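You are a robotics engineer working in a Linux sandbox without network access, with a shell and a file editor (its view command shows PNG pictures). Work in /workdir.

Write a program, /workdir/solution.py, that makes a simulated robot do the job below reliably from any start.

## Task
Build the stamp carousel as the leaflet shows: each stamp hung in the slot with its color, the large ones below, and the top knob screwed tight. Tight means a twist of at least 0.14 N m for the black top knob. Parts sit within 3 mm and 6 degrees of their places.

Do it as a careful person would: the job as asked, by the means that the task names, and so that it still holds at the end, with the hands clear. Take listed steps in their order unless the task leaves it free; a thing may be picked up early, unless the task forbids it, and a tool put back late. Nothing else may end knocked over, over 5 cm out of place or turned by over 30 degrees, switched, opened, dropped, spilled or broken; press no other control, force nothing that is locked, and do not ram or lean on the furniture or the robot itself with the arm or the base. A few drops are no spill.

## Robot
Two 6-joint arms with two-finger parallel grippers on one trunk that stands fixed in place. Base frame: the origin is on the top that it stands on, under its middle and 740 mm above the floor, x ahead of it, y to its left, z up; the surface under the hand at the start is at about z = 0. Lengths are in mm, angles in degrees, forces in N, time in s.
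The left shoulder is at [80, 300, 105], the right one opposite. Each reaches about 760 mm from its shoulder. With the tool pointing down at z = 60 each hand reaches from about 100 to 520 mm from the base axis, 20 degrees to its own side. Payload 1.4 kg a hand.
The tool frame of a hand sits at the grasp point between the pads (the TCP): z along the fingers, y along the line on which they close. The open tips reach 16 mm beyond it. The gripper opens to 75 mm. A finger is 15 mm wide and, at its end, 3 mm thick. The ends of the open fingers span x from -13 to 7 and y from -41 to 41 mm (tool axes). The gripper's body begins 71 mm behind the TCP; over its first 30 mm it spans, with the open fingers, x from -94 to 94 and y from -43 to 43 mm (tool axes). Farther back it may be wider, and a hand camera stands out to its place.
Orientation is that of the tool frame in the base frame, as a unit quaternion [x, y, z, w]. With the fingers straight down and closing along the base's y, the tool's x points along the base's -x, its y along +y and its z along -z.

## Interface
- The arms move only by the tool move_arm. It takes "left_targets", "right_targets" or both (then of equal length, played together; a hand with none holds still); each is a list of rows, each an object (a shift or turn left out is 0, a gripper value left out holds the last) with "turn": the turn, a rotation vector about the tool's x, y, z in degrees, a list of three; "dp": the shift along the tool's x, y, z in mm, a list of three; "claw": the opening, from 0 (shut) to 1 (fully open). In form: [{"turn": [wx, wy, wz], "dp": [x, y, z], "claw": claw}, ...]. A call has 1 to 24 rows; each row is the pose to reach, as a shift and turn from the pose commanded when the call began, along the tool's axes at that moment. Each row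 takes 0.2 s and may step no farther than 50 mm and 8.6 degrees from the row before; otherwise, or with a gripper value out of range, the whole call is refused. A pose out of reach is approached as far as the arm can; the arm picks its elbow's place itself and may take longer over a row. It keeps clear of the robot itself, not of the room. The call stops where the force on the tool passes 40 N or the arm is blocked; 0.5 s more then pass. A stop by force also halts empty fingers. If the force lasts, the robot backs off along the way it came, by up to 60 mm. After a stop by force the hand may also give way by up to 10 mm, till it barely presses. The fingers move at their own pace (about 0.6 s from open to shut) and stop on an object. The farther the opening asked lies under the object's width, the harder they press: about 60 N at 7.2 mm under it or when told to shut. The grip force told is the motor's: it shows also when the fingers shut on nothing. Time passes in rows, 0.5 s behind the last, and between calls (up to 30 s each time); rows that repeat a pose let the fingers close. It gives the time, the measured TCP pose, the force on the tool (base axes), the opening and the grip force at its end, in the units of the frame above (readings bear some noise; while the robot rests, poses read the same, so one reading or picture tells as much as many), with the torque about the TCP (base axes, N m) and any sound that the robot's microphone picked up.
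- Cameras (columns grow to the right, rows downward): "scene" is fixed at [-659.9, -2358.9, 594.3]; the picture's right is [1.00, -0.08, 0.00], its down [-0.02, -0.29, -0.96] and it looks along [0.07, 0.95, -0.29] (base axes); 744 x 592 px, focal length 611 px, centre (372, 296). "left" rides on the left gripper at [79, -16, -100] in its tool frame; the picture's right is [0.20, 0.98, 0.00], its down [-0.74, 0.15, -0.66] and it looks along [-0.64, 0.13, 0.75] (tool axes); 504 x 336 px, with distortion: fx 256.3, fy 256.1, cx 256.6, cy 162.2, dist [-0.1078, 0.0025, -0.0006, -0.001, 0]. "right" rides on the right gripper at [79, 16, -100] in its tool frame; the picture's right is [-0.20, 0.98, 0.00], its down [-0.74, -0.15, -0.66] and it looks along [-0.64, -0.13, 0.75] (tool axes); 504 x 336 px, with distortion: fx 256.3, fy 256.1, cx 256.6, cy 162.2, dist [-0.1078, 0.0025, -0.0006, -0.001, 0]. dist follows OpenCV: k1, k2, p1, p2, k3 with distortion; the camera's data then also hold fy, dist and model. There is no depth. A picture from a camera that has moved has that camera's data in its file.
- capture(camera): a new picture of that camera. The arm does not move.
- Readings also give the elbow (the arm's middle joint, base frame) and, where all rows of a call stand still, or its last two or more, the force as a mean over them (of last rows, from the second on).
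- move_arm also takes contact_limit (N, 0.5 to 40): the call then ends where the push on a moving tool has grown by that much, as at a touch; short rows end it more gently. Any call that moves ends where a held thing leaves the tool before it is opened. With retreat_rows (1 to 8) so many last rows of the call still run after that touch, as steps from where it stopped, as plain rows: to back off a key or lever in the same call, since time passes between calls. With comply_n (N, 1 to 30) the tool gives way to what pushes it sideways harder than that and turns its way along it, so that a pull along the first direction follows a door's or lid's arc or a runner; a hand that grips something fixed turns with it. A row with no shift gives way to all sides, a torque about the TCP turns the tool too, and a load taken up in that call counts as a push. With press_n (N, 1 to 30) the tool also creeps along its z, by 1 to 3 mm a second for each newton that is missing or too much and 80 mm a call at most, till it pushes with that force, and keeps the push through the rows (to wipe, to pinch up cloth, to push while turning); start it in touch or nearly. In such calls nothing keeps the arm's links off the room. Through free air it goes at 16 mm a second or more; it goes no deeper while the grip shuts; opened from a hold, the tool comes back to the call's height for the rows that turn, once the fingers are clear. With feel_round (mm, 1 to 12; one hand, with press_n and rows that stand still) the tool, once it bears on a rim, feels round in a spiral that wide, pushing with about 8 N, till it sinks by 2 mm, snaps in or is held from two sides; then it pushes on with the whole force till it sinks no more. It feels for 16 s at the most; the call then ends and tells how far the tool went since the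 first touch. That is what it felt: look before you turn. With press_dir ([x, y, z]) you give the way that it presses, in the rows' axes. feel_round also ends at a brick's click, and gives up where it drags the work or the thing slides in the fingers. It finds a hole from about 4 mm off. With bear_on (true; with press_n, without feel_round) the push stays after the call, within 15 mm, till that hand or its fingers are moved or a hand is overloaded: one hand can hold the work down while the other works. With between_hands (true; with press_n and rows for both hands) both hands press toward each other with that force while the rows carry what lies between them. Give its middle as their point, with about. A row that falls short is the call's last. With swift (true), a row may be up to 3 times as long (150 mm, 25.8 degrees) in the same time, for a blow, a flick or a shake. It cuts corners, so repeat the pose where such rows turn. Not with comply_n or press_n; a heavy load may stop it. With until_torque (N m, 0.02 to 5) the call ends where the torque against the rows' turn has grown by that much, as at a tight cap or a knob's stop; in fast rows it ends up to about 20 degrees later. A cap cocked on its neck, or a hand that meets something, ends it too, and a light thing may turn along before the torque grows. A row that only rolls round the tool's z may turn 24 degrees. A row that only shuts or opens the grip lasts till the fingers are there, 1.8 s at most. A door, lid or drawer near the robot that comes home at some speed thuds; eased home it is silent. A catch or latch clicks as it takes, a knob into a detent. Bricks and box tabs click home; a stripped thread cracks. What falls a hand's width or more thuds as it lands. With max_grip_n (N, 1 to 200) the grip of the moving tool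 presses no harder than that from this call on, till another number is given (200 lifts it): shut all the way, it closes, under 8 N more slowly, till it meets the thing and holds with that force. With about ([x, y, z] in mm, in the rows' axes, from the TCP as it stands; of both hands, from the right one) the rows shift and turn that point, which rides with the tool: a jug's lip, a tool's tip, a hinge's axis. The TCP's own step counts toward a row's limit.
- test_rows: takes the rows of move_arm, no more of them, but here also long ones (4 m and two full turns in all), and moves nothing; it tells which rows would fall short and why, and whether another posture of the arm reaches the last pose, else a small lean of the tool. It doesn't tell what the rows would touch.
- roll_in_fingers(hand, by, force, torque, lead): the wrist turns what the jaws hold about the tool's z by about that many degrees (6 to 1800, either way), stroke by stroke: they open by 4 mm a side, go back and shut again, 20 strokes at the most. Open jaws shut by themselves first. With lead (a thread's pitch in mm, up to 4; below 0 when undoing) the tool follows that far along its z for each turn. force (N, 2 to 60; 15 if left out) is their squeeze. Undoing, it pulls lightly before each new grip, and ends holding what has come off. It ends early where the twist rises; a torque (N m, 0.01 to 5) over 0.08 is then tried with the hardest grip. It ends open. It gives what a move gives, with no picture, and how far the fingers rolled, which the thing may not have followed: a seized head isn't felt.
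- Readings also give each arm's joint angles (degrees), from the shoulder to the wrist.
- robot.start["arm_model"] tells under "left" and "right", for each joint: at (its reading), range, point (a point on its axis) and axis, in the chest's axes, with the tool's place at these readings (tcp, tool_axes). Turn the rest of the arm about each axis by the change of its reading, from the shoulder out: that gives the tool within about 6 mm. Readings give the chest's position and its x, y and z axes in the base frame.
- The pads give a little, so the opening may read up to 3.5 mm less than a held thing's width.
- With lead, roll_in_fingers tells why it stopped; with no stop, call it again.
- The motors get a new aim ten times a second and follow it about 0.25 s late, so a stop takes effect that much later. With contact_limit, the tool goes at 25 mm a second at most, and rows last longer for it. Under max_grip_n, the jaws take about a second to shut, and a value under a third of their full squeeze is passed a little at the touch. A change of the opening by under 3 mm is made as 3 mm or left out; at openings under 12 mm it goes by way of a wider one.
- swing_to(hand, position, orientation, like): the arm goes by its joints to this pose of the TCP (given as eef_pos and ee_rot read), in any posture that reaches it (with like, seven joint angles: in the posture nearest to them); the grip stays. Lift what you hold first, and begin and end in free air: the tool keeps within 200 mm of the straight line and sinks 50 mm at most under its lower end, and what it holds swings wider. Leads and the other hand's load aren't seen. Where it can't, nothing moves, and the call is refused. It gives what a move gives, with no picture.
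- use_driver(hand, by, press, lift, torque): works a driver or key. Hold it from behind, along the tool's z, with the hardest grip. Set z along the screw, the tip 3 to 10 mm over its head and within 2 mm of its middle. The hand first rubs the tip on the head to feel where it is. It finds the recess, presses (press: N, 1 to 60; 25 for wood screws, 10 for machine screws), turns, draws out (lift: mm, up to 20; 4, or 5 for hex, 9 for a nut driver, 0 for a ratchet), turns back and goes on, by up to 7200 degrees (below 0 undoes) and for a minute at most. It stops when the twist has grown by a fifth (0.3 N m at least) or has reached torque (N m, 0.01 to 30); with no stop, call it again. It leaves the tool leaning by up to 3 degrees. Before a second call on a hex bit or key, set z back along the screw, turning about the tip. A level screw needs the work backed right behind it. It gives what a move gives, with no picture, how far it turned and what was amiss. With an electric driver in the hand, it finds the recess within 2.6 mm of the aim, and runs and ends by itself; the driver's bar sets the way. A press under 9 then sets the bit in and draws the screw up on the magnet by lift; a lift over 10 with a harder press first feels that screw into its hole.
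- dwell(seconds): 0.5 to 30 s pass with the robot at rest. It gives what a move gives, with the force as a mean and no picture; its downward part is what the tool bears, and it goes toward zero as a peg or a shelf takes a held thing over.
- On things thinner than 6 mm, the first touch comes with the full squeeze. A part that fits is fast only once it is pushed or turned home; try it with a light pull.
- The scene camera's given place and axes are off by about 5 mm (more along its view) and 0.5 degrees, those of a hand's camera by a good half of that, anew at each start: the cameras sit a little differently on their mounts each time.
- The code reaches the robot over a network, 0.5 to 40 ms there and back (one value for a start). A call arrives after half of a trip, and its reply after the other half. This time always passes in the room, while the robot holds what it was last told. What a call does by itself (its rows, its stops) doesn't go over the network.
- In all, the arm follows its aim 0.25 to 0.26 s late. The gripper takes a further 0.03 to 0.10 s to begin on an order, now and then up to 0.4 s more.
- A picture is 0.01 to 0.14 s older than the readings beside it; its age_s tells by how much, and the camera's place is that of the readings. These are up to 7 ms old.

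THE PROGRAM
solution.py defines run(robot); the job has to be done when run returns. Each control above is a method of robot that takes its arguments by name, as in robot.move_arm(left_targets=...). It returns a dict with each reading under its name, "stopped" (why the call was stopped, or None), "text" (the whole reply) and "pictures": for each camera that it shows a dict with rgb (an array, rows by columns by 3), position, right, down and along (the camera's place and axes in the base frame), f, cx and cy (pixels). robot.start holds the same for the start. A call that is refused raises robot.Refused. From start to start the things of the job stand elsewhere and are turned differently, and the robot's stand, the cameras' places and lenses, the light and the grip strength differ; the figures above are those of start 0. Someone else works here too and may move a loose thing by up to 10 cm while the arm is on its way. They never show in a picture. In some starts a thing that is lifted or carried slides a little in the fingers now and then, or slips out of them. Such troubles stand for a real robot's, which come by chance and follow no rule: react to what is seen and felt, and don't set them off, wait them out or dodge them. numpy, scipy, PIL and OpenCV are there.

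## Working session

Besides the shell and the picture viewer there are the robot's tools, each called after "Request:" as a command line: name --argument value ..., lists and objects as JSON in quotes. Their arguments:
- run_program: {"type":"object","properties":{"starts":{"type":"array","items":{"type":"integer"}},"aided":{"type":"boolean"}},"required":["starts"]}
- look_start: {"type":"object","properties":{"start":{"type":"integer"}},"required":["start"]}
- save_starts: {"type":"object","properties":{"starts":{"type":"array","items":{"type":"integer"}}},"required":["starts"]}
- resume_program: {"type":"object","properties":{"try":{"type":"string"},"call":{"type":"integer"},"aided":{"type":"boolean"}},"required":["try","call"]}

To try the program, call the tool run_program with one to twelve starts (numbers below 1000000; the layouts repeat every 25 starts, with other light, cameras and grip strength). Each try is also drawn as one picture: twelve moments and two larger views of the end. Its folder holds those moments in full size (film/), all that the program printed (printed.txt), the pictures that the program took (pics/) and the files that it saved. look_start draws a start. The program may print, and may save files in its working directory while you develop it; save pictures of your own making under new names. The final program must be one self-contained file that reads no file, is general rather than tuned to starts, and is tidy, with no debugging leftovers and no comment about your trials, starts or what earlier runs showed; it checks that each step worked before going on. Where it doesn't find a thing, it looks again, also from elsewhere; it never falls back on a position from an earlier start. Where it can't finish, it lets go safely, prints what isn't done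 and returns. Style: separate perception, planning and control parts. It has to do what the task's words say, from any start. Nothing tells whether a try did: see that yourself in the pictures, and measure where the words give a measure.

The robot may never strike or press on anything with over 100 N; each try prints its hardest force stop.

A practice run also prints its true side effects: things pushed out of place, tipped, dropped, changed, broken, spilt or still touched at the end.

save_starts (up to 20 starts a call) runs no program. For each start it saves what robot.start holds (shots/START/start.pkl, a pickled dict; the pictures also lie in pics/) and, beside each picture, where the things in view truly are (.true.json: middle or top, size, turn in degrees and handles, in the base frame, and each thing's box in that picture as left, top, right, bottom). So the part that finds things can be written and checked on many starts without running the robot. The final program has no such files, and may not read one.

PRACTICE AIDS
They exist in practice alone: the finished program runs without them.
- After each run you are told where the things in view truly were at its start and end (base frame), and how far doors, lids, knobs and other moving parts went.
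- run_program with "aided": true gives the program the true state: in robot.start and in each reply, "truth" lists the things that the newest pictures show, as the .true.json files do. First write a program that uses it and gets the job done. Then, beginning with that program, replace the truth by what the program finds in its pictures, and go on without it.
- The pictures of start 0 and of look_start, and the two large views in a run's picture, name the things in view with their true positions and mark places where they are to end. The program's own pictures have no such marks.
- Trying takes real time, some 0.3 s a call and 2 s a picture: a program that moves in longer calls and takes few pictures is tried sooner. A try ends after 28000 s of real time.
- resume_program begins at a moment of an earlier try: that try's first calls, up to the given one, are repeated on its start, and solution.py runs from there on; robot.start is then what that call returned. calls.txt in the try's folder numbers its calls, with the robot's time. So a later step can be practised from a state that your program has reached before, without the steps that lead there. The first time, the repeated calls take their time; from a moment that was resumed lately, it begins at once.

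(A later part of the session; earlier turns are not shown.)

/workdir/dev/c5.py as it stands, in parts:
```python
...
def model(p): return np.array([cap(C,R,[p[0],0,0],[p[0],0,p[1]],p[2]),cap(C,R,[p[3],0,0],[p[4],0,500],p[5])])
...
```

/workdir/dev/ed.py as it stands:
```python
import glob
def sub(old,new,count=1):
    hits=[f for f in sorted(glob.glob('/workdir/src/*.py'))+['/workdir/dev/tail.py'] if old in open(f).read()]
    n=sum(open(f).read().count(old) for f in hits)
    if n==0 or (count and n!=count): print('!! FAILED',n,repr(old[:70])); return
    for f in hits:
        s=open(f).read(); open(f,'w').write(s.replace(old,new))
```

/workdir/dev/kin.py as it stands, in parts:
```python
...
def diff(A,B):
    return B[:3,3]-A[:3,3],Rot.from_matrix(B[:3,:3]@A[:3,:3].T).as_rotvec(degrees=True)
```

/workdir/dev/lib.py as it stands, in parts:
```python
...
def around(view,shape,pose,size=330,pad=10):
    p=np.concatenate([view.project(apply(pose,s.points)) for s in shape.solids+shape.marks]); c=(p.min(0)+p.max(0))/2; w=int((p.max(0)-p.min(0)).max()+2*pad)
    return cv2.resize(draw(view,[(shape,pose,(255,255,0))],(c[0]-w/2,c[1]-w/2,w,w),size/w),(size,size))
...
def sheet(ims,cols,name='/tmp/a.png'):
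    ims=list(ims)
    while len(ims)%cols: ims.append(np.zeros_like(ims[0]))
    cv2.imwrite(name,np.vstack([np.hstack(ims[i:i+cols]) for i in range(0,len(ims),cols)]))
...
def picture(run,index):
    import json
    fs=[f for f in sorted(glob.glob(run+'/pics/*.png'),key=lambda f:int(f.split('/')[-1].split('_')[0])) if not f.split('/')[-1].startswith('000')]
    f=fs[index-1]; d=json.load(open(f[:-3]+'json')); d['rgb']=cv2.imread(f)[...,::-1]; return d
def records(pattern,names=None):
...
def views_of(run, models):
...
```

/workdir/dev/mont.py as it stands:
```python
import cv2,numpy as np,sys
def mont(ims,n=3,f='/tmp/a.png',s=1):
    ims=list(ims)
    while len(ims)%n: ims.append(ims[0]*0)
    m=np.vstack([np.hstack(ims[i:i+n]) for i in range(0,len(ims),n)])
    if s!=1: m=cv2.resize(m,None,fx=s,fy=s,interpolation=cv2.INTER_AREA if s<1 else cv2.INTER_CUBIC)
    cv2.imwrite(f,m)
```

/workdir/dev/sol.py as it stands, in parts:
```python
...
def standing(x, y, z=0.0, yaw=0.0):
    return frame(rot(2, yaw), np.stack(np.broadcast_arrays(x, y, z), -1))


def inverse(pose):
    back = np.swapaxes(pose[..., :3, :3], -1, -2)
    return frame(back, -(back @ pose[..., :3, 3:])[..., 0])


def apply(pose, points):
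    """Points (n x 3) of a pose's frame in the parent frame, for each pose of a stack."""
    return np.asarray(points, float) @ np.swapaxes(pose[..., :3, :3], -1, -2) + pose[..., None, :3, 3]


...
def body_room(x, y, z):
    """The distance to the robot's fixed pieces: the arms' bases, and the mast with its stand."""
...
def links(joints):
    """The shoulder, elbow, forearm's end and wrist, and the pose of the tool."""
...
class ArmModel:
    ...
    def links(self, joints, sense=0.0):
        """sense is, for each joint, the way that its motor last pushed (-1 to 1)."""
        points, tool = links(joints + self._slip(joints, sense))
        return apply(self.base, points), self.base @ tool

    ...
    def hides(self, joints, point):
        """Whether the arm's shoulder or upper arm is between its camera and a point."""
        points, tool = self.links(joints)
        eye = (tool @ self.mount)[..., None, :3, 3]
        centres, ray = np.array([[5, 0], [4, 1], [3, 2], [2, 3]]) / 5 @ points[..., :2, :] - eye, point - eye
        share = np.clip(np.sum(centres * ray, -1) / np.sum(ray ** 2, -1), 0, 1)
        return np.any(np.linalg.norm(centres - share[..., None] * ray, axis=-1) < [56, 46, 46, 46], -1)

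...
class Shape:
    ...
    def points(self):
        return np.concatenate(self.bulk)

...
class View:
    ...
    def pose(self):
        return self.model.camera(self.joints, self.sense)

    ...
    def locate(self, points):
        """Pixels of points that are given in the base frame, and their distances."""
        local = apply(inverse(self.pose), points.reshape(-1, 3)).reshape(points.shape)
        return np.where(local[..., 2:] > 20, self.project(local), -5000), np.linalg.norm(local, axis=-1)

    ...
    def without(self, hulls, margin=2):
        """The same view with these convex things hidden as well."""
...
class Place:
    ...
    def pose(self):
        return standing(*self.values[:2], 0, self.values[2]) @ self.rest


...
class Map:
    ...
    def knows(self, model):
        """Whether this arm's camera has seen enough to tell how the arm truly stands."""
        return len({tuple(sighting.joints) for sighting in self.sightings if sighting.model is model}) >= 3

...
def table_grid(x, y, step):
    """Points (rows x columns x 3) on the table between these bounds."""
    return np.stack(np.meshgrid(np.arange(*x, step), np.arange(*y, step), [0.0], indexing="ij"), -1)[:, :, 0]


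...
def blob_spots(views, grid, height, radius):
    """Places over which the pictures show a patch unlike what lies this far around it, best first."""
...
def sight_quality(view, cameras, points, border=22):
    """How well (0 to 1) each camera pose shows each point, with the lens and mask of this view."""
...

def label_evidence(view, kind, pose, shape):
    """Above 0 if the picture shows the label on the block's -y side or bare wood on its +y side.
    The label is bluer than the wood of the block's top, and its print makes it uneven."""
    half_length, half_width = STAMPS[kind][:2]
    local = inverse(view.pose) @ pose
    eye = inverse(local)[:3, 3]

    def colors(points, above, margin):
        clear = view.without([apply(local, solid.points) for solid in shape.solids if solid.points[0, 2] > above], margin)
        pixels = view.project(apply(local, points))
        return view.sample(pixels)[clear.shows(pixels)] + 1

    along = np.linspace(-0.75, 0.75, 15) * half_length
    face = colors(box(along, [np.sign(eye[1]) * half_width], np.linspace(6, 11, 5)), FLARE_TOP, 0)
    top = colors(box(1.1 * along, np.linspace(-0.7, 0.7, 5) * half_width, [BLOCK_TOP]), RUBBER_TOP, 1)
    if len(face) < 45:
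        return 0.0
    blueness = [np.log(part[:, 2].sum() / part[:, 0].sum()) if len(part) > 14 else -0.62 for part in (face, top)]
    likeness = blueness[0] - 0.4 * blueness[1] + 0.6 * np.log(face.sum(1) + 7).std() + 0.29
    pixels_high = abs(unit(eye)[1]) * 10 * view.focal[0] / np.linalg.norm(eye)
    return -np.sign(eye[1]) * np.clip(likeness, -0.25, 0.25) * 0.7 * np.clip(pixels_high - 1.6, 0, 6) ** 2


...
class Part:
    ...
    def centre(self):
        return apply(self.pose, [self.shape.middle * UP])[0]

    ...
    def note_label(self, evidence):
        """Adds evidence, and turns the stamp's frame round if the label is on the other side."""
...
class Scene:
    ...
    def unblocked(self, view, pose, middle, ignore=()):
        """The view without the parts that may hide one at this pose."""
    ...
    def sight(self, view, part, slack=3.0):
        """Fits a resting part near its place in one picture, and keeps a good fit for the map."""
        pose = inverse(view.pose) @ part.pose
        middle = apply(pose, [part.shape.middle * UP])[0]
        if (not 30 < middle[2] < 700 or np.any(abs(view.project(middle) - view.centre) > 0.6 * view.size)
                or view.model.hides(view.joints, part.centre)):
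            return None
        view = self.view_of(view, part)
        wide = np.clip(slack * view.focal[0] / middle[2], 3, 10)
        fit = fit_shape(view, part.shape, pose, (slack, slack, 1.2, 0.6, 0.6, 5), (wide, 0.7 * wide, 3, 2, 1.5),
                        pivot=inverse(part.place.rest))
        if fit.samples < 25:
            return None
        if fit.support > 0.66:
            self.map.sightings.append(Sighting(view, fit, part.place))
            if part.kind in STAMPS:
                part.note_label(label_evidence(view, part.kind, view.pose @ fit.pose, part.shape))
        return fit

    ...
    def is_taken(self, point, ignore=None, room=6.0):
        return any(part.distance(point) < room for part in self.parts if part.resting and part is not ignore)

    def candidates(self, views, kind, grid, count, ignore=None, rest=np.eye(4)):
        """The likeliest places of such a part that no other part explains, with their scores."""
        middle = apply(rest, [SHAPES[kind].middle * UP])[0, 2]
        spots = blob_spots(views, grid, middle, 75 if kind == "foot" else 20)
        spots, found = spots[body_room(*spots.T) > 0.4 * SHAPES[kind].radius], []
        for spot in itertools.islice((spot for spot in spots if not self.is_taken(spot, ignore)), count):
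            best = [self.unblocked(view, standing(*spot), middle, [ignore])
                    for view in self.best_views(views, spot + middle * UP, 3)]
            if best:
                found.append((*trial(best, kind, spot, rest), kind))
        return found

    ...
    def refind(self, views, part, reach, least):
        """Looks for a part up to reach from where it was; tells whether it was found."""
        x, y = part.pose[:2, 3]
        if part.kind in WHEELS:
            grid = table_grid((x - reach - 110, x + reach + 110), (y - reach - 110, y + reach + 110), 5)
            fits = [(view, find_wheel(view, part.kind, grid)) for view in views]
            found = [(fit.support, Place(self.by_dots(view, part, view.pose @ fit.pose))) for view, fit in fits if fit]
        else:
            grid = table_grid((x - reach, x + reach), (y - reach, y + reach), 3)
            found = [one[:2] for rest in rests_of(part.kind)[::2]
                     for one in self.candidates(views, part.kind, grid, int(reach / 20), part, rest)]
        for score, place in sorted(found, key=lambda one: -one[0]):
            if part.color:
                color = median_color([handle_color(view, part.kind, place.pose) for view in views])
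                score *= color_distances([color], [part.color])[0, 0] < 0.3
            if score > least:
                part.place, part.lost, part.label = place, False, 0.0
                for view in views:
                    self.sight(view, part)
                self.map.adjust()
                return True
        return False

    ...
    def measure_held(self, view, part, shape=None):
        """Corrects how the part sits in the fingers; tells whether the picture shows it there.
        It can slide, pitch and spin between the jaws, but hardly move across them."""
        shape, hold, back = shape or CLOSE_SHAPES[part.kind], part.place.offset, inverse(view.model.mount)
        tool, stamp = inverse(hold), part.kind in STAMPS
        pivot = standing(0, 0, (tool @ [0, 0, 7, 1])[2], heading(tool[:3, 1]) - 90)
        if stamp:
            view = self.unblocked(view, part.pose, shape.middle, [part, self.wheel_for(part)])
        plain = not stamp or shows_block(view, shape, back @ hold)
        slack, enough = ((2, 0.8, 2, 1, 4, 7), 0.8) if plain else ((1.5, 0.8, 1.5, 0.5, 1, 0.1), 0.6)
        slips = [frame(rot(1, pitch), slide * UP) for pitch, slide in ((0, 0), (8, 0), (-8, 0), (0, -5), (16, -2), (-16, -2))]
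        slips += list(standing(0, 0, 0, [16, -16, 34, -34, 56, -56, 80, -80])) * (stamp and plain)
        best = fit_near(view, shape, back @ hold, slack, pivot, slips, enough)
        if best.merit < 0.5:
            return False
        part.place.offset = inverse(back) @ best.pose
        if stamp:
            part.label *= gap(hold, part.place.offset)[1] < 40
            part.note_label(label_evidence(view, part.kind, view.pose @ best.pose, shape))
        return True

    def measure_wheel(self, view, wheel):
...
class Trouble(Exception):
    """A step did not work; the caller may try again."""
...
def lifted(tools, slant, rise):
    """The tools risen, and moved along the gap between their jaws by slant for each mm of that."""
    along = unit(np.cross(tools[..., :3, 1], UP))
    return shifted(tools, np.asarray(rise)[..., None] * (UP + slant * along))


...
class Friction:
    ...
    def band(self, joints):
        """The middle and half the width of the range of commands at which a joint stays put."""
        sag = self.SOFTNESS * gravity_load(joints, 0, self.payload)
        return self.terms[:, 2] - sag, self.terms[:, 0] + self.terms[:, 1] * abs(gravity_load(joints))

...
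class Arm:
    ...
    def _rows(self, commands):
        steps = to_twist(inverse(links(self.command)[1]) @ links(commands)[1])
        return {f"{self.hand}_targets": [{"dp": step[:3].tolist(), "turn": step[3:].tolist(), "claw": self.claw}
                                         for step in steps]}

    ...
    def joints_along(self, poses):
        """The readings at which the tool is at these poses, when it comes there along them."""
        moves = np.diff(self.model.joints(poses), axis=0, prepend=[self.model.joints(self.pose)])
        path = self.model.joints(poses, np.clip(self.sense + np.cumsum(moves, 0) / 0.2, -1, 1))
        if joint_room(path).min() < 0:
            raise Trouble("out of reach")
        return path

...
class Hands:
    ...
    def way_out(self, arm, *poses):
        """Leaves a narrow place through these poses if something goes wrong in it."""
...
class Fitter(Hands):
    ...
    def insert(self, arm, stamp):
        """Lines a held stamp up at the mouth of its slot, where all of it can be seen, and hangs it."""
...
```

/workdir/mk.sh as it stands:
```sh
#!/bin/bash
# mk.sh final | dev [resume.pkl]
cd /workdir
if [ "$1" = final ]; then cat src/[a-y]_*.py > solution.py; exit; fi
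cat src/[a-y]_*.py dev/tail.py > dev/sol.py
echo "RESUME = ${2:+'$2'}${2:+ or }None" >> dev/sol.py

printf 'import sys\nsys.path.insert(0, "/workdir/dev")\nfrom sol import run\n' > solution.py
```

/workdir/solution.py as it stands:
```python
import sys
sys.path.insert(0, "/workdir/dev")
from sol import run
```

View /workdir/runs/046_start247/film.png

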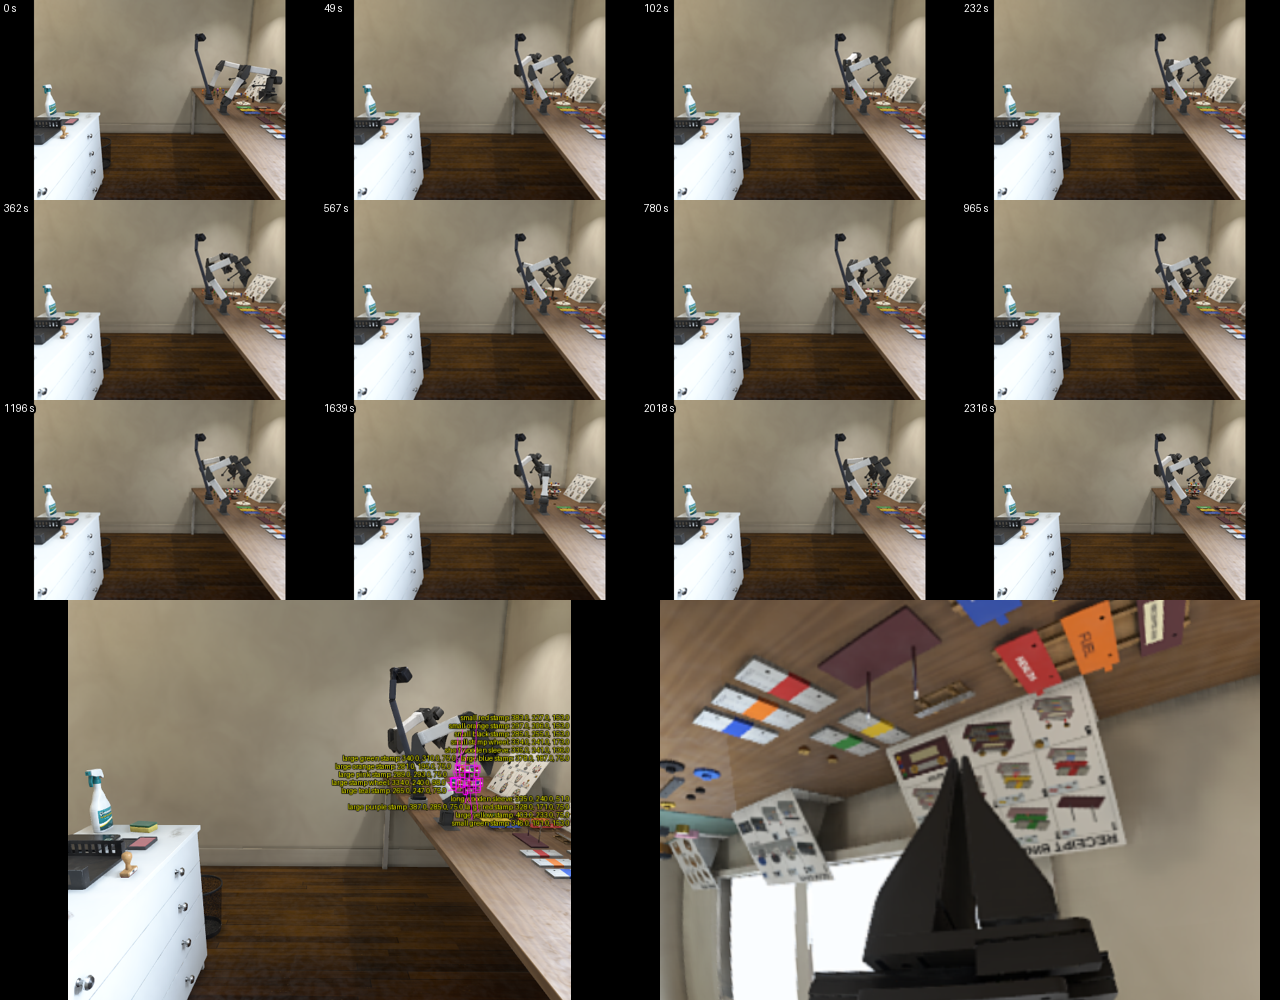

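```bash
cd /workdir; grep -n "large blue" runs/046_start228/trace.txt | cut -c1-130 | grep -v SURVEY; grep -o "large blue stamp[^a-z]*" runs/046_start228/trace.txt | head -1; awk '/TAKE left large blue|TAKE right large blue/{c=16} c-->0' runs/046_start228/trace.txt | grep "label" | cut -c1-150 | head -20;  grep -A9 "the small green stamp is not where it was" runs/046_start247/trace.txt | cut -c1-150;  grep -A6 "the large orange stamp is not where it was\|small wheel is not" runs/046_start247/trace.txt | cut -c1-150
```

```text
93:[246 p67 498s] TAKE left large blue stamp cost 0.1 tilt 25 way 0 ang 0.0 [218. 435.   0.]
97:[254 p69 515s] SLOT left large blue stamp cost 0.2 tilt 26 way 0 ang 0.0 
190:[383 p98 786s] TURN left large blue stamp cost 2.9 tilt 33 way 0 ang 120 
197:[395 p100 818s]   TROUBLE the slot of the large blue stamp is elsewhere
198:[395 p100 818s] TABLE left large blue stamp cost 5.1 tilt 33 way 0 ang 0.0 [245.  631.2   0. ]
202:[403 p102 833s] TAKE left large blue stamp cost 0.3 tilt 25 way 0 ang 0.0 [245.1 632.    0. ]
206:[411 p104 846s] SLOT left large blue stamp cost 0.4 tilt 25 way 0 ang 0.0 
large blue stamp[218. 435.]64/0.9 
[250 p68 508s]   seen sup 0.91 n 173 x10 [ 1.1  2.1 -0.3  0.   0.   2. ] label 0.9
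[254 p69 515s]   held True sup 0.91 n 169 x1 [-0.9  1.4  0.7  0.1  0.9 -0.9] label 0.9 yawerr -1 lean 1/0
[257 p70 524s]   held True sup 0.86 n 168 x1 [-0.2 -0.1  0.3 -0.4 -0.2  0.8] label 0.9 yawerr -1 lean 0/1
[259 p71 528s]   held True sup 0.57 n 46 x7 [ 0.2 -0.2 -0.1 -0.   0.1  0. ] label 0.9 yawerr -1 lean 0/1
[407 p103 839s]   seen sup 0.84 n 174 x10 [-1.1 -0.8  1.5  0.   0.  -1.5] label 2.8
[411 p104 846s]   held True sup 0.88 n 170 x1 [ 0.4  0.4  0.9  1.3  0.3 -0.6] label 2.8 yawerr -2 lean 1/1
[414 p105 852s]   held True sup 0.91 n 169 x1 [ 0.6  0.3  0.2  0.4 -0.4  0.6] label 2.8 yawerr -2 lean 1/2
[416 p106 855s]   held True sup 0.51 n 45 x7 [ 0.2 -0.1  0.4 -0.   0.  -0. ] label 2.8 yawerr -1 lean 2/2
[710 p179 1413s]   TROUBLE the small green stamp is not where it was
[710 p179 1413s] SEARCH small green stamp
[710 p179 1413s]   close look [163.9 370.5  20. ]
[715 p180 1423s]   refind small green stamp (np.float64(130.0), 0.66) False [0. 0.] 0 label 0.3 lean 0 0
[715 p180 1423s]   close look [163.9 370.5  20. ]
[718 p181 1426s]   refind small green stamp (np.float64(130.0), 0.66) False [0. 0.] 0 label 0.3 lean 0 0
[718 p181 1426s]   close look [273.9 370.5  20. ]
[724 p182 1437s]   refind small green stamp (np.float64(240.0), 0.66) False [0. 0.] 0 label 0.3 lean 0 0
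[724 p182 1437s]   close look [197.8 475.1  20. ]
[727 p183 1442s]   refind small green stamp (np.float64(240.0), 0.66) False [0. 0.] 0 label 0.3 lean 0 0
--
[823 p205 1629s]   TROUBLE the small green stamp is not where it was
[823 p205 1629s] SEARCH small green stamp
[823 p205 1629s]   close look [163.5 370.4  20. ]
[828 p206 1639s]   refind small green stamp (np.float64(130.0), 0.66) False [0. 0.] 0 label 0.0 lean 0 0
[828 p206 1639s]   close look [163.5 370.4  20. ]
[831 p207 1642s]   refind small green stamp (np.float64(130.0), 0.66) False [0. 0.] 0 label 0.0 lean 0 0
[831 p207 1642s]   close look [273.5 370.4  20. ]
[837 p208 1655s]   refind small green stamp (np.float64(240.0), 0.66) True [-0.5  0.8] 1 label 0.1 lean 0 0
[837 p208 1655s] TAKE left small green stamp cost 6.3 tilt 12 way 2 ang 0.0 [163.1 371.3   0. ]
[841 p209 1667s]   seen sup 0.75 n 130 x10 [-0.  -0.6 -0.6  0.   0.   5.3] label 2.8
[535 p137 1090s]   TROUBLE the large orange stamp is not where it was
[535 p137 1090s] SEARCH large orange stamp
[535 p137 1090s]   close look [ 38.1 442.8  20. ]
[535 p137 1090s]   close look [ 38.1 442.8  20. ]
[535 p137 1090s]   close look [148.1 442.8  20. ]
[538 p138 1096s]   refind large orange stamp (np.float64(240.0), 0.66) True [-1.2 -1.1] -1 label 0.2 lean 0 0
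[538 p138 1096s] TAKE left large orange stamp cost 9.1 tilt -15 way 6 ang 0.0 [ 36.9 441.8   0. ]
--
[606 p153 1233s]   TROUBLE the small wheel is not where it was
[606 p153 1233s] SEARCH small wheel
[606 p153 1233s]   close look [364.3 -16.3  20. ]
[609 p154 1236s]   refind small wheel (np.float64(130.0), 0.66) False [0. 0.] 0 label 0.0 lean 0 0
[609 p154 1236s]   close look [364.3 -16.3  20. ]
[614 p155 1244s]   refind small wheel (np.float64(130.0), 0.66) True [-6.6 87.1] -1 label 0.0 lean 0 0
[614 p155 1244s] TAKE left small wheel cost 1.6 tilt 33 way 1 ang 0.0 [357.7  70.7   0. ]
```

```bash
cd /workdir/dev; cat k2.py; python3 - <<'E'
from lib import *
ims=[cv2.rotate(np.ascontiguousarray(picture('/workdir/runs/046_start247',i)['rgb'][...,::-1]),cv2.ROTATE_180) for i in (137,179,180,181,205,206)]
sheet(ims,3)
E
python3 k2.py 046_start228:100,046_start228:101,046_start228:69,046_start228:70 2>&1 | tail -5; ls -la /tmp/*.png | tail -3
```

```text
from lib import *
# k2.py name run:index ...
ims=[]
for spec in sys.argv[1:]:
    run,idx=spec.split(':'); idx=[int(i) for i in idx.split(',')]
    for r in records(run):
        if r['index'] in idx and r['name']!='measure_wheel':
            v=r['view'](); p=r['part']; idx.remove(r['index'])
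            pose=inverse(v.pose)@p.pose
            ims.append(around(v,CLOSE_SHAPES[p.kind],pose,300,25))
            if p.kind in STAMPS: print(run,r['index'],r['name'],p,'label',round(p.label,1),'evid',round(label_evidence(v,p.kind,p.pose,p.shape),2),'eye',inverse(pose)[:3,3].round())
sheet(ims,5)
Traceback (most recent call last):
  File "/workdir/dev/k2.py", line 5, in <module>
    run,idx=spec.split(':'); idx=[int(i) for i in idx.split(',')]
    ^^^^^^^
ValueError: too many values to unpack (expected 2)
-rw-r--r-- 1 agent agent 1221934 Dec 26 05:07 /tmp/a.png
-rw-r--r-- 1 agent agent  654051 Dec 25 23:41 /tmp/b.png
```

View /tmp/a.png

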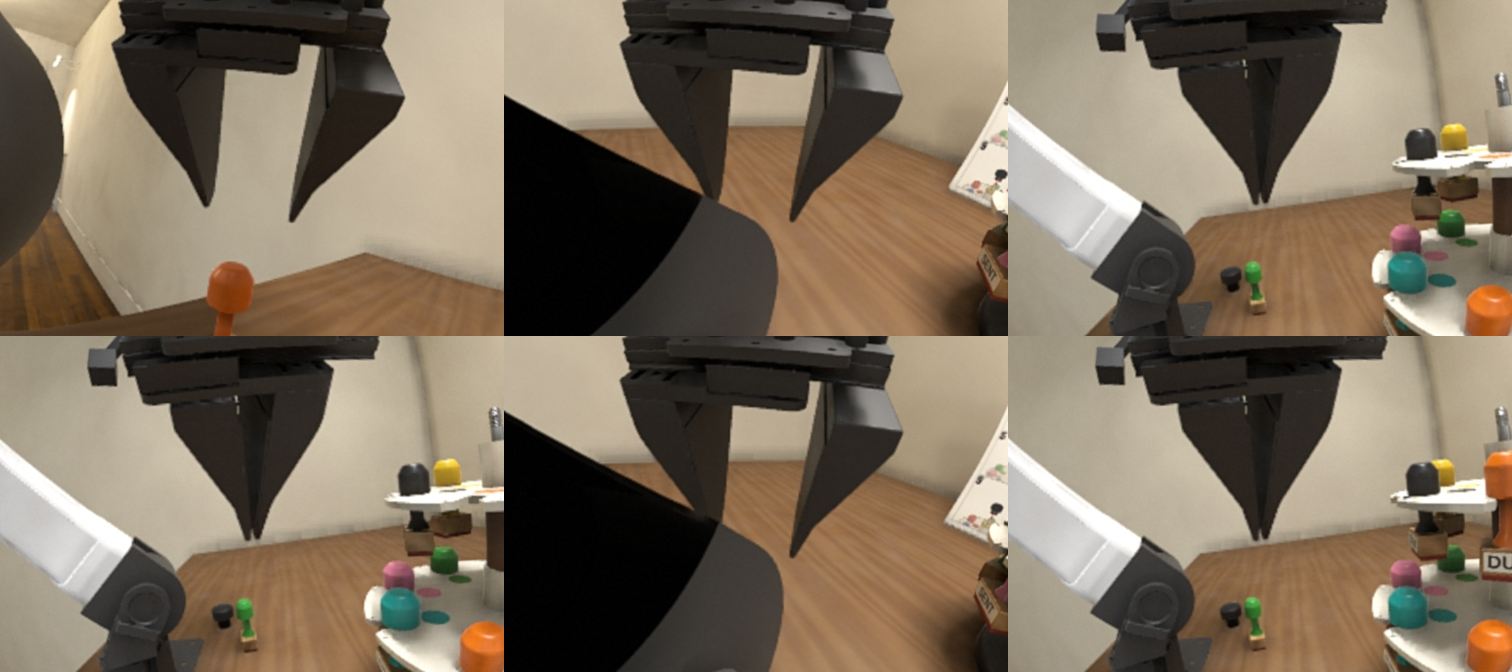

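```bash
cd /workdir/dev; cat > n2.py <<'E'
from lib import *
run='/workdir/runs/046_start247'
for r in records('046_start247',['measure']):
    if r['index'] in (137,179,205,209):
        v=r['view'](); p=r['part']; pts,tool=v.model.links(v.joints); eye=v.pose[:3,3]; ray=p.centre-eye
        c=np.array([[5, 0], [4, 1], [3, 2], [2, 3]]) / 5 @ pts[:2]-eye; sh=np.clip(c@ray/(ray@ray),0,1)
        print(r['index'],p,v.joints,np.linalg.norm(c-sh[:,None]*ray,axis=1),sh,'px',v.locate(p.centre)[0], 'eye',eye,'shoulder',pts[0],p.centre)
        if r['index']==179: S=r['S']; part=p
V={v.index:v for v in views_of(run,S.map.models) if v.index in (180,181,206)}
ims=[]
for i,v in V.items():
    print(i,v.model.hand,v.locate(part.centre),S.map.knows(v.model))
    ims.append(around(v,part.shape,inverse(v.pose)@part.pose,300,25))
    x,y=part.pose[:2,3]; grid=table_grid((x-130,x+130),(y-130,y+130),3)
    print([(round(s,2),pl.pose[:2,3].round()) for s,pl,k in S.candidates([v],part.kind,grid,6,part)])
    print(blob_spots([v],grid,part.shape.middle,20)[:7,:2].tolist(), sight_quality(v,v.pose[None],part.centre[None],12))
sheet(ims,3)
E
python3 n2.py
```

```text
137 large orange stamp [ 54.13 -52.7  145.55  74.39 -45.83 -68.4 ] [ 71.69 118.03 166.71 217.28] [0.16 0.03 0.   0.  ] px [269.18  66.94] eye [127.56 347.38 108.77] shoulder [ 58.65 316.8  107.1 ] [ 38.14 442.8   51.7 ]
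179 small green stamp [ 24.31 -46.39 141.53  67.81 -14.29 -30.03] [ 58.74  80.89 118.7  164.95] [0.22 0.   0.   0.  ] px [257.35  83.17] eye [107.07 270.89 144.57] shoulder [ 65.2  308.98 107.56] [163.85 370.47  45.7 ]
205 small green stamp [ 24.6  -46.62 141.77  67.64 -13.71 -28.98] [ 57.09  78.95 117.08 163.58] [0.22 0.   0.   0.  ] px [257.33  84.77] eye [105.12 271.52 143.95] shoulder [ 65.13 309.08 107.58] [163.54 370.39  45.7 ]
209 small green stamp [ 25.42 -29.28 133.96  71.3    6.15  37.02] [ 83.11  91.78 116.06 155.22] [0.31 0.   0.   0.  ] px [261.42  71.93] eye [ 82.74 379.35 168.75] shoulder [ 65.   309.34 107.6 ] [163.11 371.35  45.7 ]
180 right (array([258.11,  62.15]), np.float64(309.4780381134165)) False
[(np.float64(0.29), array([140., 366.])), (np.float64(0.11), array([292., 330.])), (np.float64(0.05), array([265., 255.])), (np.float64(0.21), array([173., 307.])), (np.float64(0.33), array([111., 298.])), (np.float64(0.25), array([ 66., 486.]))]
[[141.85275396698094, 348.4704468620907], [291.8527539669809, 330.4704468620907], [282.8527539669809, 273.4704468620907], [45.85275396698094, 360.4704468620907], [168.85275396698094, 297.4704468620907], [84.85275396698094, 291.4704468620907], [108.85275396698094, 294.4704468620907]] [[0.73]]
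181 right (array([258.27,  64.35]), np.float64(307.7656970460291)) False
[(np.float64(0.29), array([140., 358.])), (np.float64(0.04), array([298., 325.])), (np.float64(0.0), array([265., 249.])), (np.float64(0.43), array([169., 288.])), (np.float64(0.33), array([112., 293.])), (np.float64(0.21), array([ 40., 494.]))]
[[141.85275396698094, 342.4704468620907], [291.8527539669809, 327.4704468620907], [282.8527539669809, 267.4704468620907], [168.85275396698094, 294.4704468620907], [87.85275396698094, 306.4704468620907], [48.85275396698094, 354.4704468620907], [111.85275396698094, 291.4704468620907]] [[0.72]]
206 right (array([258.23,  63.12]), np.float64(308.639747297651)) False
[(np.float64(0.24), array([140., 363.])), (np.float64(0.26), array([292., 331.])), (np.float64(0.0), array([265., 252.])), (np.float64(0.4), array([167., 293.])), (np.float64(0.3), array([111., 298.])), (np.float64(0.21), array([ 74., 406.]))]
[[141.85275396698094, 345.4704468620907], [291.8527539669809, 327.4704468620907], [282.8527539669809, 270.4704468620907], [45.85275396698094, 360.4704468620907], [84.85275396698094, 312.4704468620907], [168.85275396698094, 297.4704468620907], [84.85275396698094, 291.4704468620907]] [[0.73]]
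```

View /tmp/a.png

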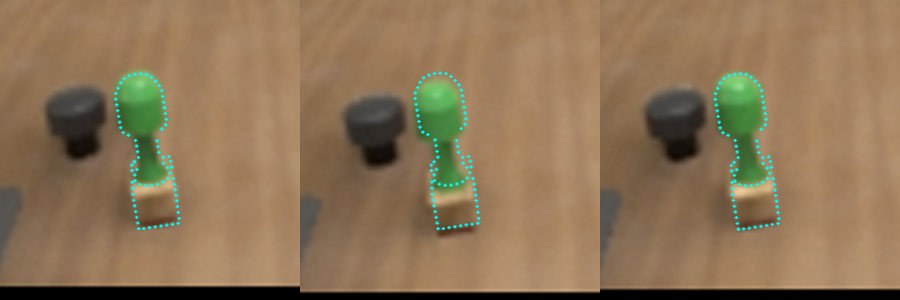

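```bash
cd /workdir/dev; python3 k2.py 046_start228:69,70,100,101,104,105
```

```text
046_start228 69 measure_held large blue stamp label 0.9 evid 0.0 eye [-123.   10.  124.]
046_start228 70 measure_held large blue stamp label 0.9 evid 0.0 eye [-124.    7.  121.]
046_start228 100 measure_held large blue stamp label 0.9 evid -2.1 eye [119.  57. 107.]
046_start228 101 measure_held large blue stamp label 0.5 evid -2.34 eye [-117.  -57.  105.]
046_start228 104 measure_held large blue stamp label 2.8 evid 0.0 eye [122.  13. 124.]
046_start228 105 measure_held large blue stamp label 2.8 evid 0.0 eye [121.  17. 123.]
```

View /tmp/a.png

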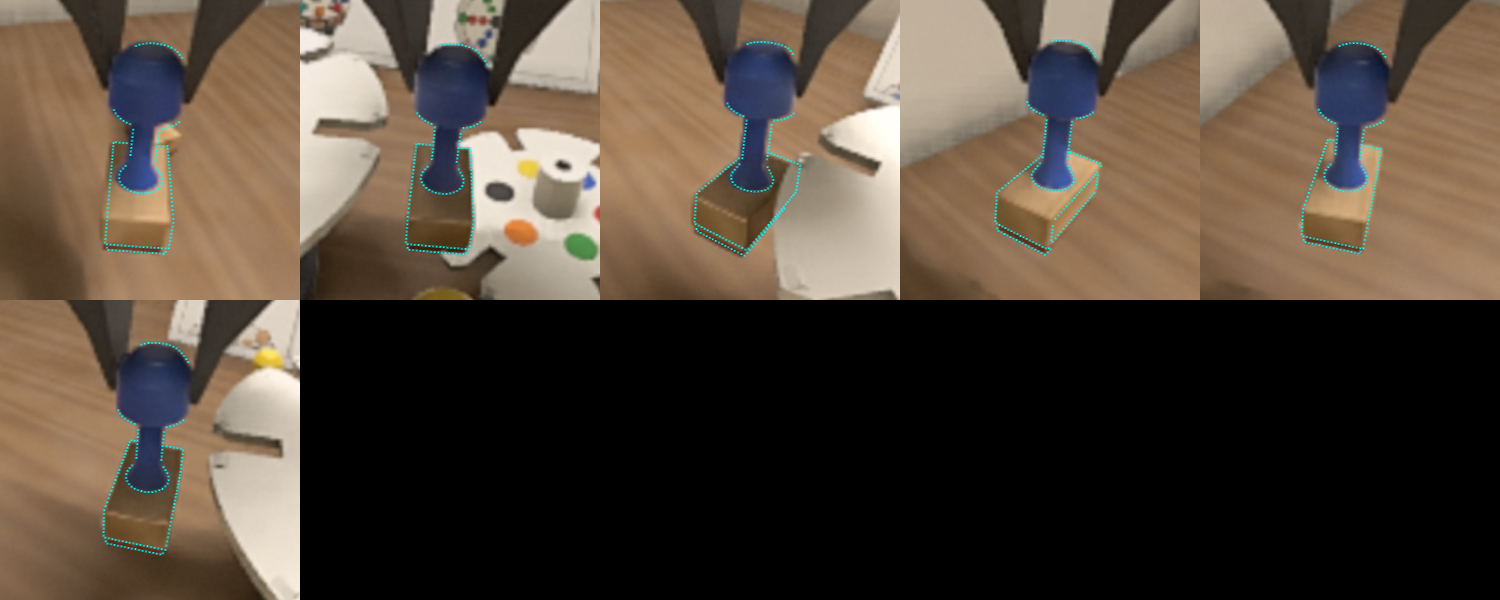

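```bash
cd /workdir; python3 - <<'E'
import sys; sys.path.insert(0,'dev')
from ed import sub
sub('''def label_evidence(view, kind, pose, shape):''','''def label_evidence(view, kind, pose):''')
sub('''        clear = view.without([apply(local, solid.points) for solid in shape.solids if solid.points[0, 2] > above], margin)
''','''        clear = view.without([apply(local, hull) for hull in SHAPES[kind].bulk if hull[0, 2] > above], margin)
''')
sub('''label_evidence(view, part.kind, view.pose @ fit.pose, part.shape)''','''label_evidence(view, part.kind, view.pose @ fit.pose)''')
sub('''        if stamp:
            part.label *= gap(hold, part.place.offset)[1] < 40
            part.note_label(label_evidence(view, part.kind, view.pose @ best.pose, shape))
''','''        part.label *= gap(hold, part.place.offset)[1] < 40
        if stamp and shape is CLOSE_SHAPES[part.kind]:
            part.note_label(label_evidence(view, part.kind, view.pose @ best.pose))
''')
sub('''< [56, 46, 46, 46], -1)''','''< [66, 48, 46, 46], -1)''')
sub('''    def candidates(self, views, kind, grid, count, ignore=None, rest=np.eye(4)):
        """The likeliest places of such a part that no other part explains, with their scores."""''','''    def candidates(self, views, kind, grid, count, sought=None, rest=np.eye(4)):
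        """The likeliest places of such a part that no other part explains, with their scores.
        For a known part that is sought, its last place is among them."""''')
sub('''        spots, found = spots[body_room(*spots.T) > 0.4 * SHAPES[kind].radius], []
        for spot in itertools.islice((spot for spot in spots if not self.is_taken(spot, ignore)), count):
            best = [self.unblocked(view, standing(*spot), middle, [ignore])''','''        spots = [spot for spot in spots if body_room(*spot) > 0.4 * SHAPES[kind].radius]
        spots, found = ([sought.centre * [1, 1, 0]] if sought else []) + spots, []
        for spot in itertools.islice((spot for spot in spots if not self.is_taken(spot, sought)), count):
            best = [self.unblocked(view, standing(*spot), middle, [sought])''')
sub('''int(reach / 20), part, rest)]''','''int(reach / 20) + 1, part, rest)]''')
E
sed -i 's/label_evidence(v,p.kind,p.pose,p.shape)/label_evidence(v,p.kind,p.pose)/' dev/k2.py; cd dev; python3 n2.py | cut -c1-200 | tail -9; grep -n "^\[" /workdir/runs/046_start247/trace.txt | grep -B1 "would meet" | cut -c1-150
```

```text
180 right (array([258.11,  62.15]), np.float64(309.4780381134165)) False
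[(np.float64(0.78), array([164., 370.])), (np.float64(0.29), array([140., 366.])), (np.float64(0.11), array([292., 330.])), (np.float64(0.05), array([265., 255.])), (np.float64(0.21), array([173., 307
[[141.85275396698094, 348.4704468620907], [291.8527539669809, 330.4704468620907], [282.8527539669809, 273.4704468620907], [45.85275396698094, 360.4704468620907], [168.85275396698094, 297.4704468620907
181 right (array([258.27,  64.35]), np.float64(307.7656970460291)) False
[(np.float64(0.72), array([164., 364.])), (np.float64(0.29), array([140., 358.])), (np.float64(0.04), array([298., 325.])), (np.float64(0.0), array([265., 249.])), (np.float64(0.43), array([169., 288.
[[141.85275396698094, 342.4704468620907], [291.8527539669809, 327.4704468620907], [282.8527539669809, 267.4704468620907], [168.85275396698094, 294.4704468620907], [87.85275396698094, 306.4704468620907
206 right (array([258.23,  63.12]), np.float64(308.639747297651)) False
[(np.float64(0.79), array([164., 370.])), (np.float64(0.24), array([140., 363.])), (np.float64(0.26), array([292., 331.])), (np.float64(0.0), array([265., 252.])), (np.float64(0.4), array([167., 293.]
[[141.85275396698094, 345.4704468620907], [291.8527539669809, 327.4704468620907], [282.8527539669809, 270.4704468620907], [45.85275396698094, 360.4704468620907], [84.85275396698094, 312.4704468620907]
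82:[285 p83 592s]   seen sup 0.94 n 170 x10 [ 0.2 -1.2 -0.8  0.   0.  -0.6] label 0.4
83:[289 p83 599s]   TROUBLE row 1 (row 1: the arm would meet the robot's body; short by 3.0 mm and 1.0 degrees)
--
130:[351 p98 726s]   seen sup 0.86 n 164 x10 [-0.8 -1.8 -0.7  0.   0.  -0.1] label 0.5
131:[354 p98 732s]   TROUBLE row 7 (row 7: the arm would meet the robot's body; short by 3.0 mm and 0.0 degrees)
--
236:[501 p132 1033s]   seen sup 0.72 n 153 x10 [-4.6 -2.3 -2.2  0.   0.   0. ] label 0.7
237:[504 p132 1036s]   TROUBLE row 2 (row 2: the arm would meet the robot's body; short by 9.0 mm and 1.0 degrees)
--
239:[508 p133 1042s]   seen sup 0.74 n 156 x10 [-5.9 -2.3 -1.7  0.   0.   0.8] label 0.9
240:[511 p133 1045s]   TROUBLE row 1 (row 1: the arm would meet the robot's body; short by 5.0 mm and 1.0 degrees)
--
242:[515 p134 1053s]   seen sup 0.90 n 161 x10 [ 2.8  0.7 -0.3  0.   0.   0.4] label 2.1
243:[517 p134 1058s]   TROUBLE row 7 (row 7: the arm would meet the robot's body; short by 3.0 mm and 0.0 degrees)
--
245:[521 p135 1065s]   seen sup 0.85 n 169 x10 [-0.4  0.  -1.1  0.   0.  -0.5] label 2.4
246:[524 p135 1069s]   TROUBLE row 3 (row 3: the arm would meet the robot's body; short by 5.0 mm and 0.0 degrees)
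--
248:[528 p136 1077s]   seen sup 0.85 n 163 x10 [2.2 0.4 0.  0.  0.  0.8] label 3.7
249:[531 p136 1082s]   TROUBLE row 5 (row 5: the arm would meet the robot's body; short by 3.0 mm and 0.0 degrees)
--
444:[809 p203 1607s]   seen sup 0.88 n 65 x10 [-1.   0.6 -0.3  0.   0.   1.6] label 0.0
445:[819 p204 1624s]   TROUBLE row 2 (row 2: the arm would meet the robot's body; short by 4.0 mm and 0.0 degrees)
```

```bash
cd /workdir; grep -rl test_rows runs/*/solution.py runs/*/calls.txt dev/*.py 2>/dev/null | head; for f in $(grep -rl test_rows runs/*/calls.txt | head -3); do d=$(dirname $f); echo $d; head -c 1500 $d/printed.txt; done; sed -n 236,256p runs/046_start247/trace.txt | cut -c1-140 | grep TAKE
```

```text
runs/019_start6/solution.py
runs/019_start6/calls.txt
runs/031_start7/calls.txt
runs/035_start0/calls.txt
runs/035_start1/calls.txt
dev/body.py
dev/body3.py
runs/019_start6
{'stopped': None, 'text': "right hand would fall short: row 3, 4 (row 3: the arm would meet the robot's body; short by 26.0 mm and 15.0 degrees; no clear posture reaches the last pose from here)", 'right hand would fall short': "row 3, 4 (row 3: the arm would meet the robot's body; short by 26.0 mm and 15.0 degrees; no clear posture reaches the last pose from here)", 'truth': [{'name': 'long wooden sleeve', 'centre': [389.0, -147.0, 33.0], 'size': [22.0, 22.0, 65.0], 'yaw': -24.0, 'tilt': 0, 'foot_top_z': [0.0, 65.0]}, {'name': 'large stamp wheel', 'centre': [454.0, 260.0, 15.0], 'size': [175.0, 175.0, 30.0], 'yaw': -80.0, 'tilt': 0, 'foot_top_z': [0.0, 30.0]}, {'name': 'large red stamp', 'centre': [286.0, 144.0, 32.0], 'size': [38.0, 23.0, 64.0], 'yaw': 24.0, 'tilt': 0, 'foot_top_z': [0.0, 64.0]}, {'name': 'large blue stamp', 'centre': [277.0, 347.0, 32.0], 'size': [38.0, 23.0, 64.0], 'yaw':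 88.0, 'tilt': 0, 'foot_top_z': [0.0, 64.0]}, {'name': 'large purple stamp', 'centre': [188.0, 199.0, 32.0], 'size': [38.0, 23.0, 64.0], 'yaw': 134.0, 'tilt': 0, 'foot_top_z': [0.0, 64.0]}, {'name': 'large green stamp', 'centre': [417.0, 412.0, 32.0], 'size': [38.0, 23.0, 64.0], 'yaw': 13.0, 'tilt': 0, 'foot_top_z': [0.0, 64.0]}, {'name': 'large pink stamp', 'centre': [180.0, 258.0, 32.0], 'size': [38.0, 23.0, 64.0], 'yaw': 84.0, 'tilt': 0, 'foot_top_z': [0.0, 64.0]}, {'name': 'large orange stamp', 'centre': [215.0, 81.0, 32.0], 'size': [38.0, 23.0, 64.0], 'yaw': -63.0, 'tilt': 0, 'foot_truns/031_start7
left hand would fall short: row 8 (row 8: the arm would meet the robot's body; short by 26.0 mm and 0.0 degrees; no clear posture reaches the last pose from here) ['stopped', 'text', 'left hand would fall short', 'truth', 'pictures']
left hand would fall short: row 6, 7, 8 (row 6: the arm would meet the robot's body; short by 100.0 mm and 18.0 degrees; no clear posture reaches the last pose from here; it does with the tool turned by [26.0, 14.0, 7.0] degrees about the base axes) ['stopped', 'text', 'left hand would fall short', 'truth', 'pictures']
left hand would fall short: row 6, 7, 8 (row 6: the arm would meet the robot's body; short by 78.0 mm and 14.0 degrees; no clear posture reaches the last pose from here; it does with the tool turned by [15.0, -20.0, -17.0] degrees about the base axes) ['stopped', 'text', 'left hand would fall short', 'truth', 'pictures']
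every row is in reach ['stopped', 'text', 'every row is in reach', 'truth', 'pictures']
right hand would fall short: row 6, 7, 8 (row 6: the arm would meet the robot's body; short by 29.0 mm and 12.0 degrees; no clear posture reaches the last pose from here) ['stopped', 'text', 'right hand would fall short', 'truth', 'pictures']
right hand would fall short: row 8 (row 8: the arm would meet the robot's body; short by 8.0 mm and 0.0 degrees; no clear posture reaches the last pose from here; it does with the tool turned by [-14.0, -2.0, -6.0] degrees about the base axes) ['stopped', 'text', 'right hand would fall shorruns/035_start0
[504 p132 1036s] TAKE left large orange stamp cost 5.7 tilt 33 way 0 ang 0.0 [ 38.1 442.7   0. ]
[511 p133 1045s] TAKE left large orange stamp cost 7.1 tilt 12 way 2 ang 0.0 [ 38.2 442.7   0. ]
[517 p134 1058s] TAKE left large orange stamp cost 7.5 tilt 25 way 0 ang 0.0 [ 38.2 442.7   0. ]
[524 p135 1069s] TAKE left large orange stamp cost 8.6 tilt 12 way 2 ang 0.0 [ 38.2 442.8   0. ]
[531 p136 1082s] TAKE left large orange stamp cost 9.2 tilt 46 way 0 ang 0.0 [ 38.2 442.7   0. ]
```

```bash
cd /workdir; python3 - <<'E'
import sys; sys.path.insert(0,'dev')
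from ed import sub
sub('''    def slide(self, *poses''','''    def assure(self, poses):
        """Makes sure that the robot will let the tool pass these poses, and not halt it near its body."""
        path = self.joints_along(poses)
        middle, half = self.friction.band(path)
        commands = path + middle + half * np.sign(np.diff(path, axis=0, prepend=[self.joints]))
        with suppress(self.robot.Refused):
            if any("fall short" in key for key in self.robot.test_rows(**self._rows(commands))):
                raise Trouble("the hand would come too near the robot's body")

    def slide(self, *poses''')
sub('''        with self.way_out(arm, lifted(tool, slant, rise)):
            arm.slide(lifted(tool, slant, min(rise, 20)), tool)
''','''        with self.way_out(arm, lifted(tool, slant, rise)):
            arm.assure(lifted(tool, slant, rise * DOWN_AND_UP))
            arm.slide(lifted(tool, slant, min(rise, 20)), tool)
''')
sub('''        with self.way_out(arm, lifted(tool, slant, rise)):
            arm.slide(lifted(tool, slant, rise), lifted''','''        with self.way_out(arm, lifted(tool, slant, rise)):
            arm.assure(lifted(tool, slant, rise * DOWN_AND_UP))
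            arm.slide(lifted(tool, slant, rise), lifted''')
sub('''# At its slot, a stamp is led''','''DOWN_AND_UP = abs(np.linspace(-1, 1, 9))
# At its slot, a stamp is led''')
E
grep -h -A7 "STOP stopped in row.*held thing left" runs/03[0-9]*/trace.txt runs/04[0-6]*/trace.txt | grep "release at\|refind" | cut -c1-150; grep -h -B4 "STOP stopped in row.*held thing left" runs/03[0-9]*/trace.txt runs/04[0-6]*/trace.txt | grep -o "[A-Z]\{4,\} \(left\|right\).*cost"
```

```text
[544 p131 1107s]   release at [  68.6 -264.2   72.4]
[549 p132 1112s]   refind small wheel (np.float64(130.0), 0.66) True [ 3.  -1.4] 2 label 0.0 lean 0 0
[557 p133 1127s]   release at [  72.9 -264.1   60.7]
[562 p134 1132s]   refind small wheel (np.float64(130.0), 0.66) True [ 4.7 -0.3] -4 label 0.0 lean 0 0
[543 p148 1070s]   release at [-97.6  83.   75.3]
[548 p149 1076s]   refind large red stamp (np.float64(130.0), 0.66) True [28.5 59.2] 176 label 1.1 lean 100 101
[695 p179 1385s]   release at [-183.4  409.7   68.9]
[700 p180 1390s]   refind large purple stamp (np.float64(130.0), 0.66) True [28.2 35.9] 177 label 1.1 lean 100 101
[306 p79 640s]   release at [-68.8 354.8  68.9]
[311 p80 645s]   refind large orange stamp (np.float64(130.0), 0.66) True [-25.7 -56. ] 81 label 0.7 lean 88 89
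[193 p54 405s]   release at [ 99.1 239.8  64.8]
[198 p55 411s]   refind large wheel (np.float64(130.0), 0.66) True [-2.   2.4] -0 label 0.0 lean 0 0
TAKE right small wheel cost
TAKE right small wheel cost
TAKE left large red stamp cost
TAKE left large purple stamp cost
TAKE left large orange stamp cost
TAKE left large wheel cost
```

```bash
cd /workdir; printf "large red,large teal,small green,small black,short sleeve,knob" > dev/DROP; ./mk.sh dev; cd dev; python3 -c "import sol"; rm -f trace.txt
```

```text
(no output)
```

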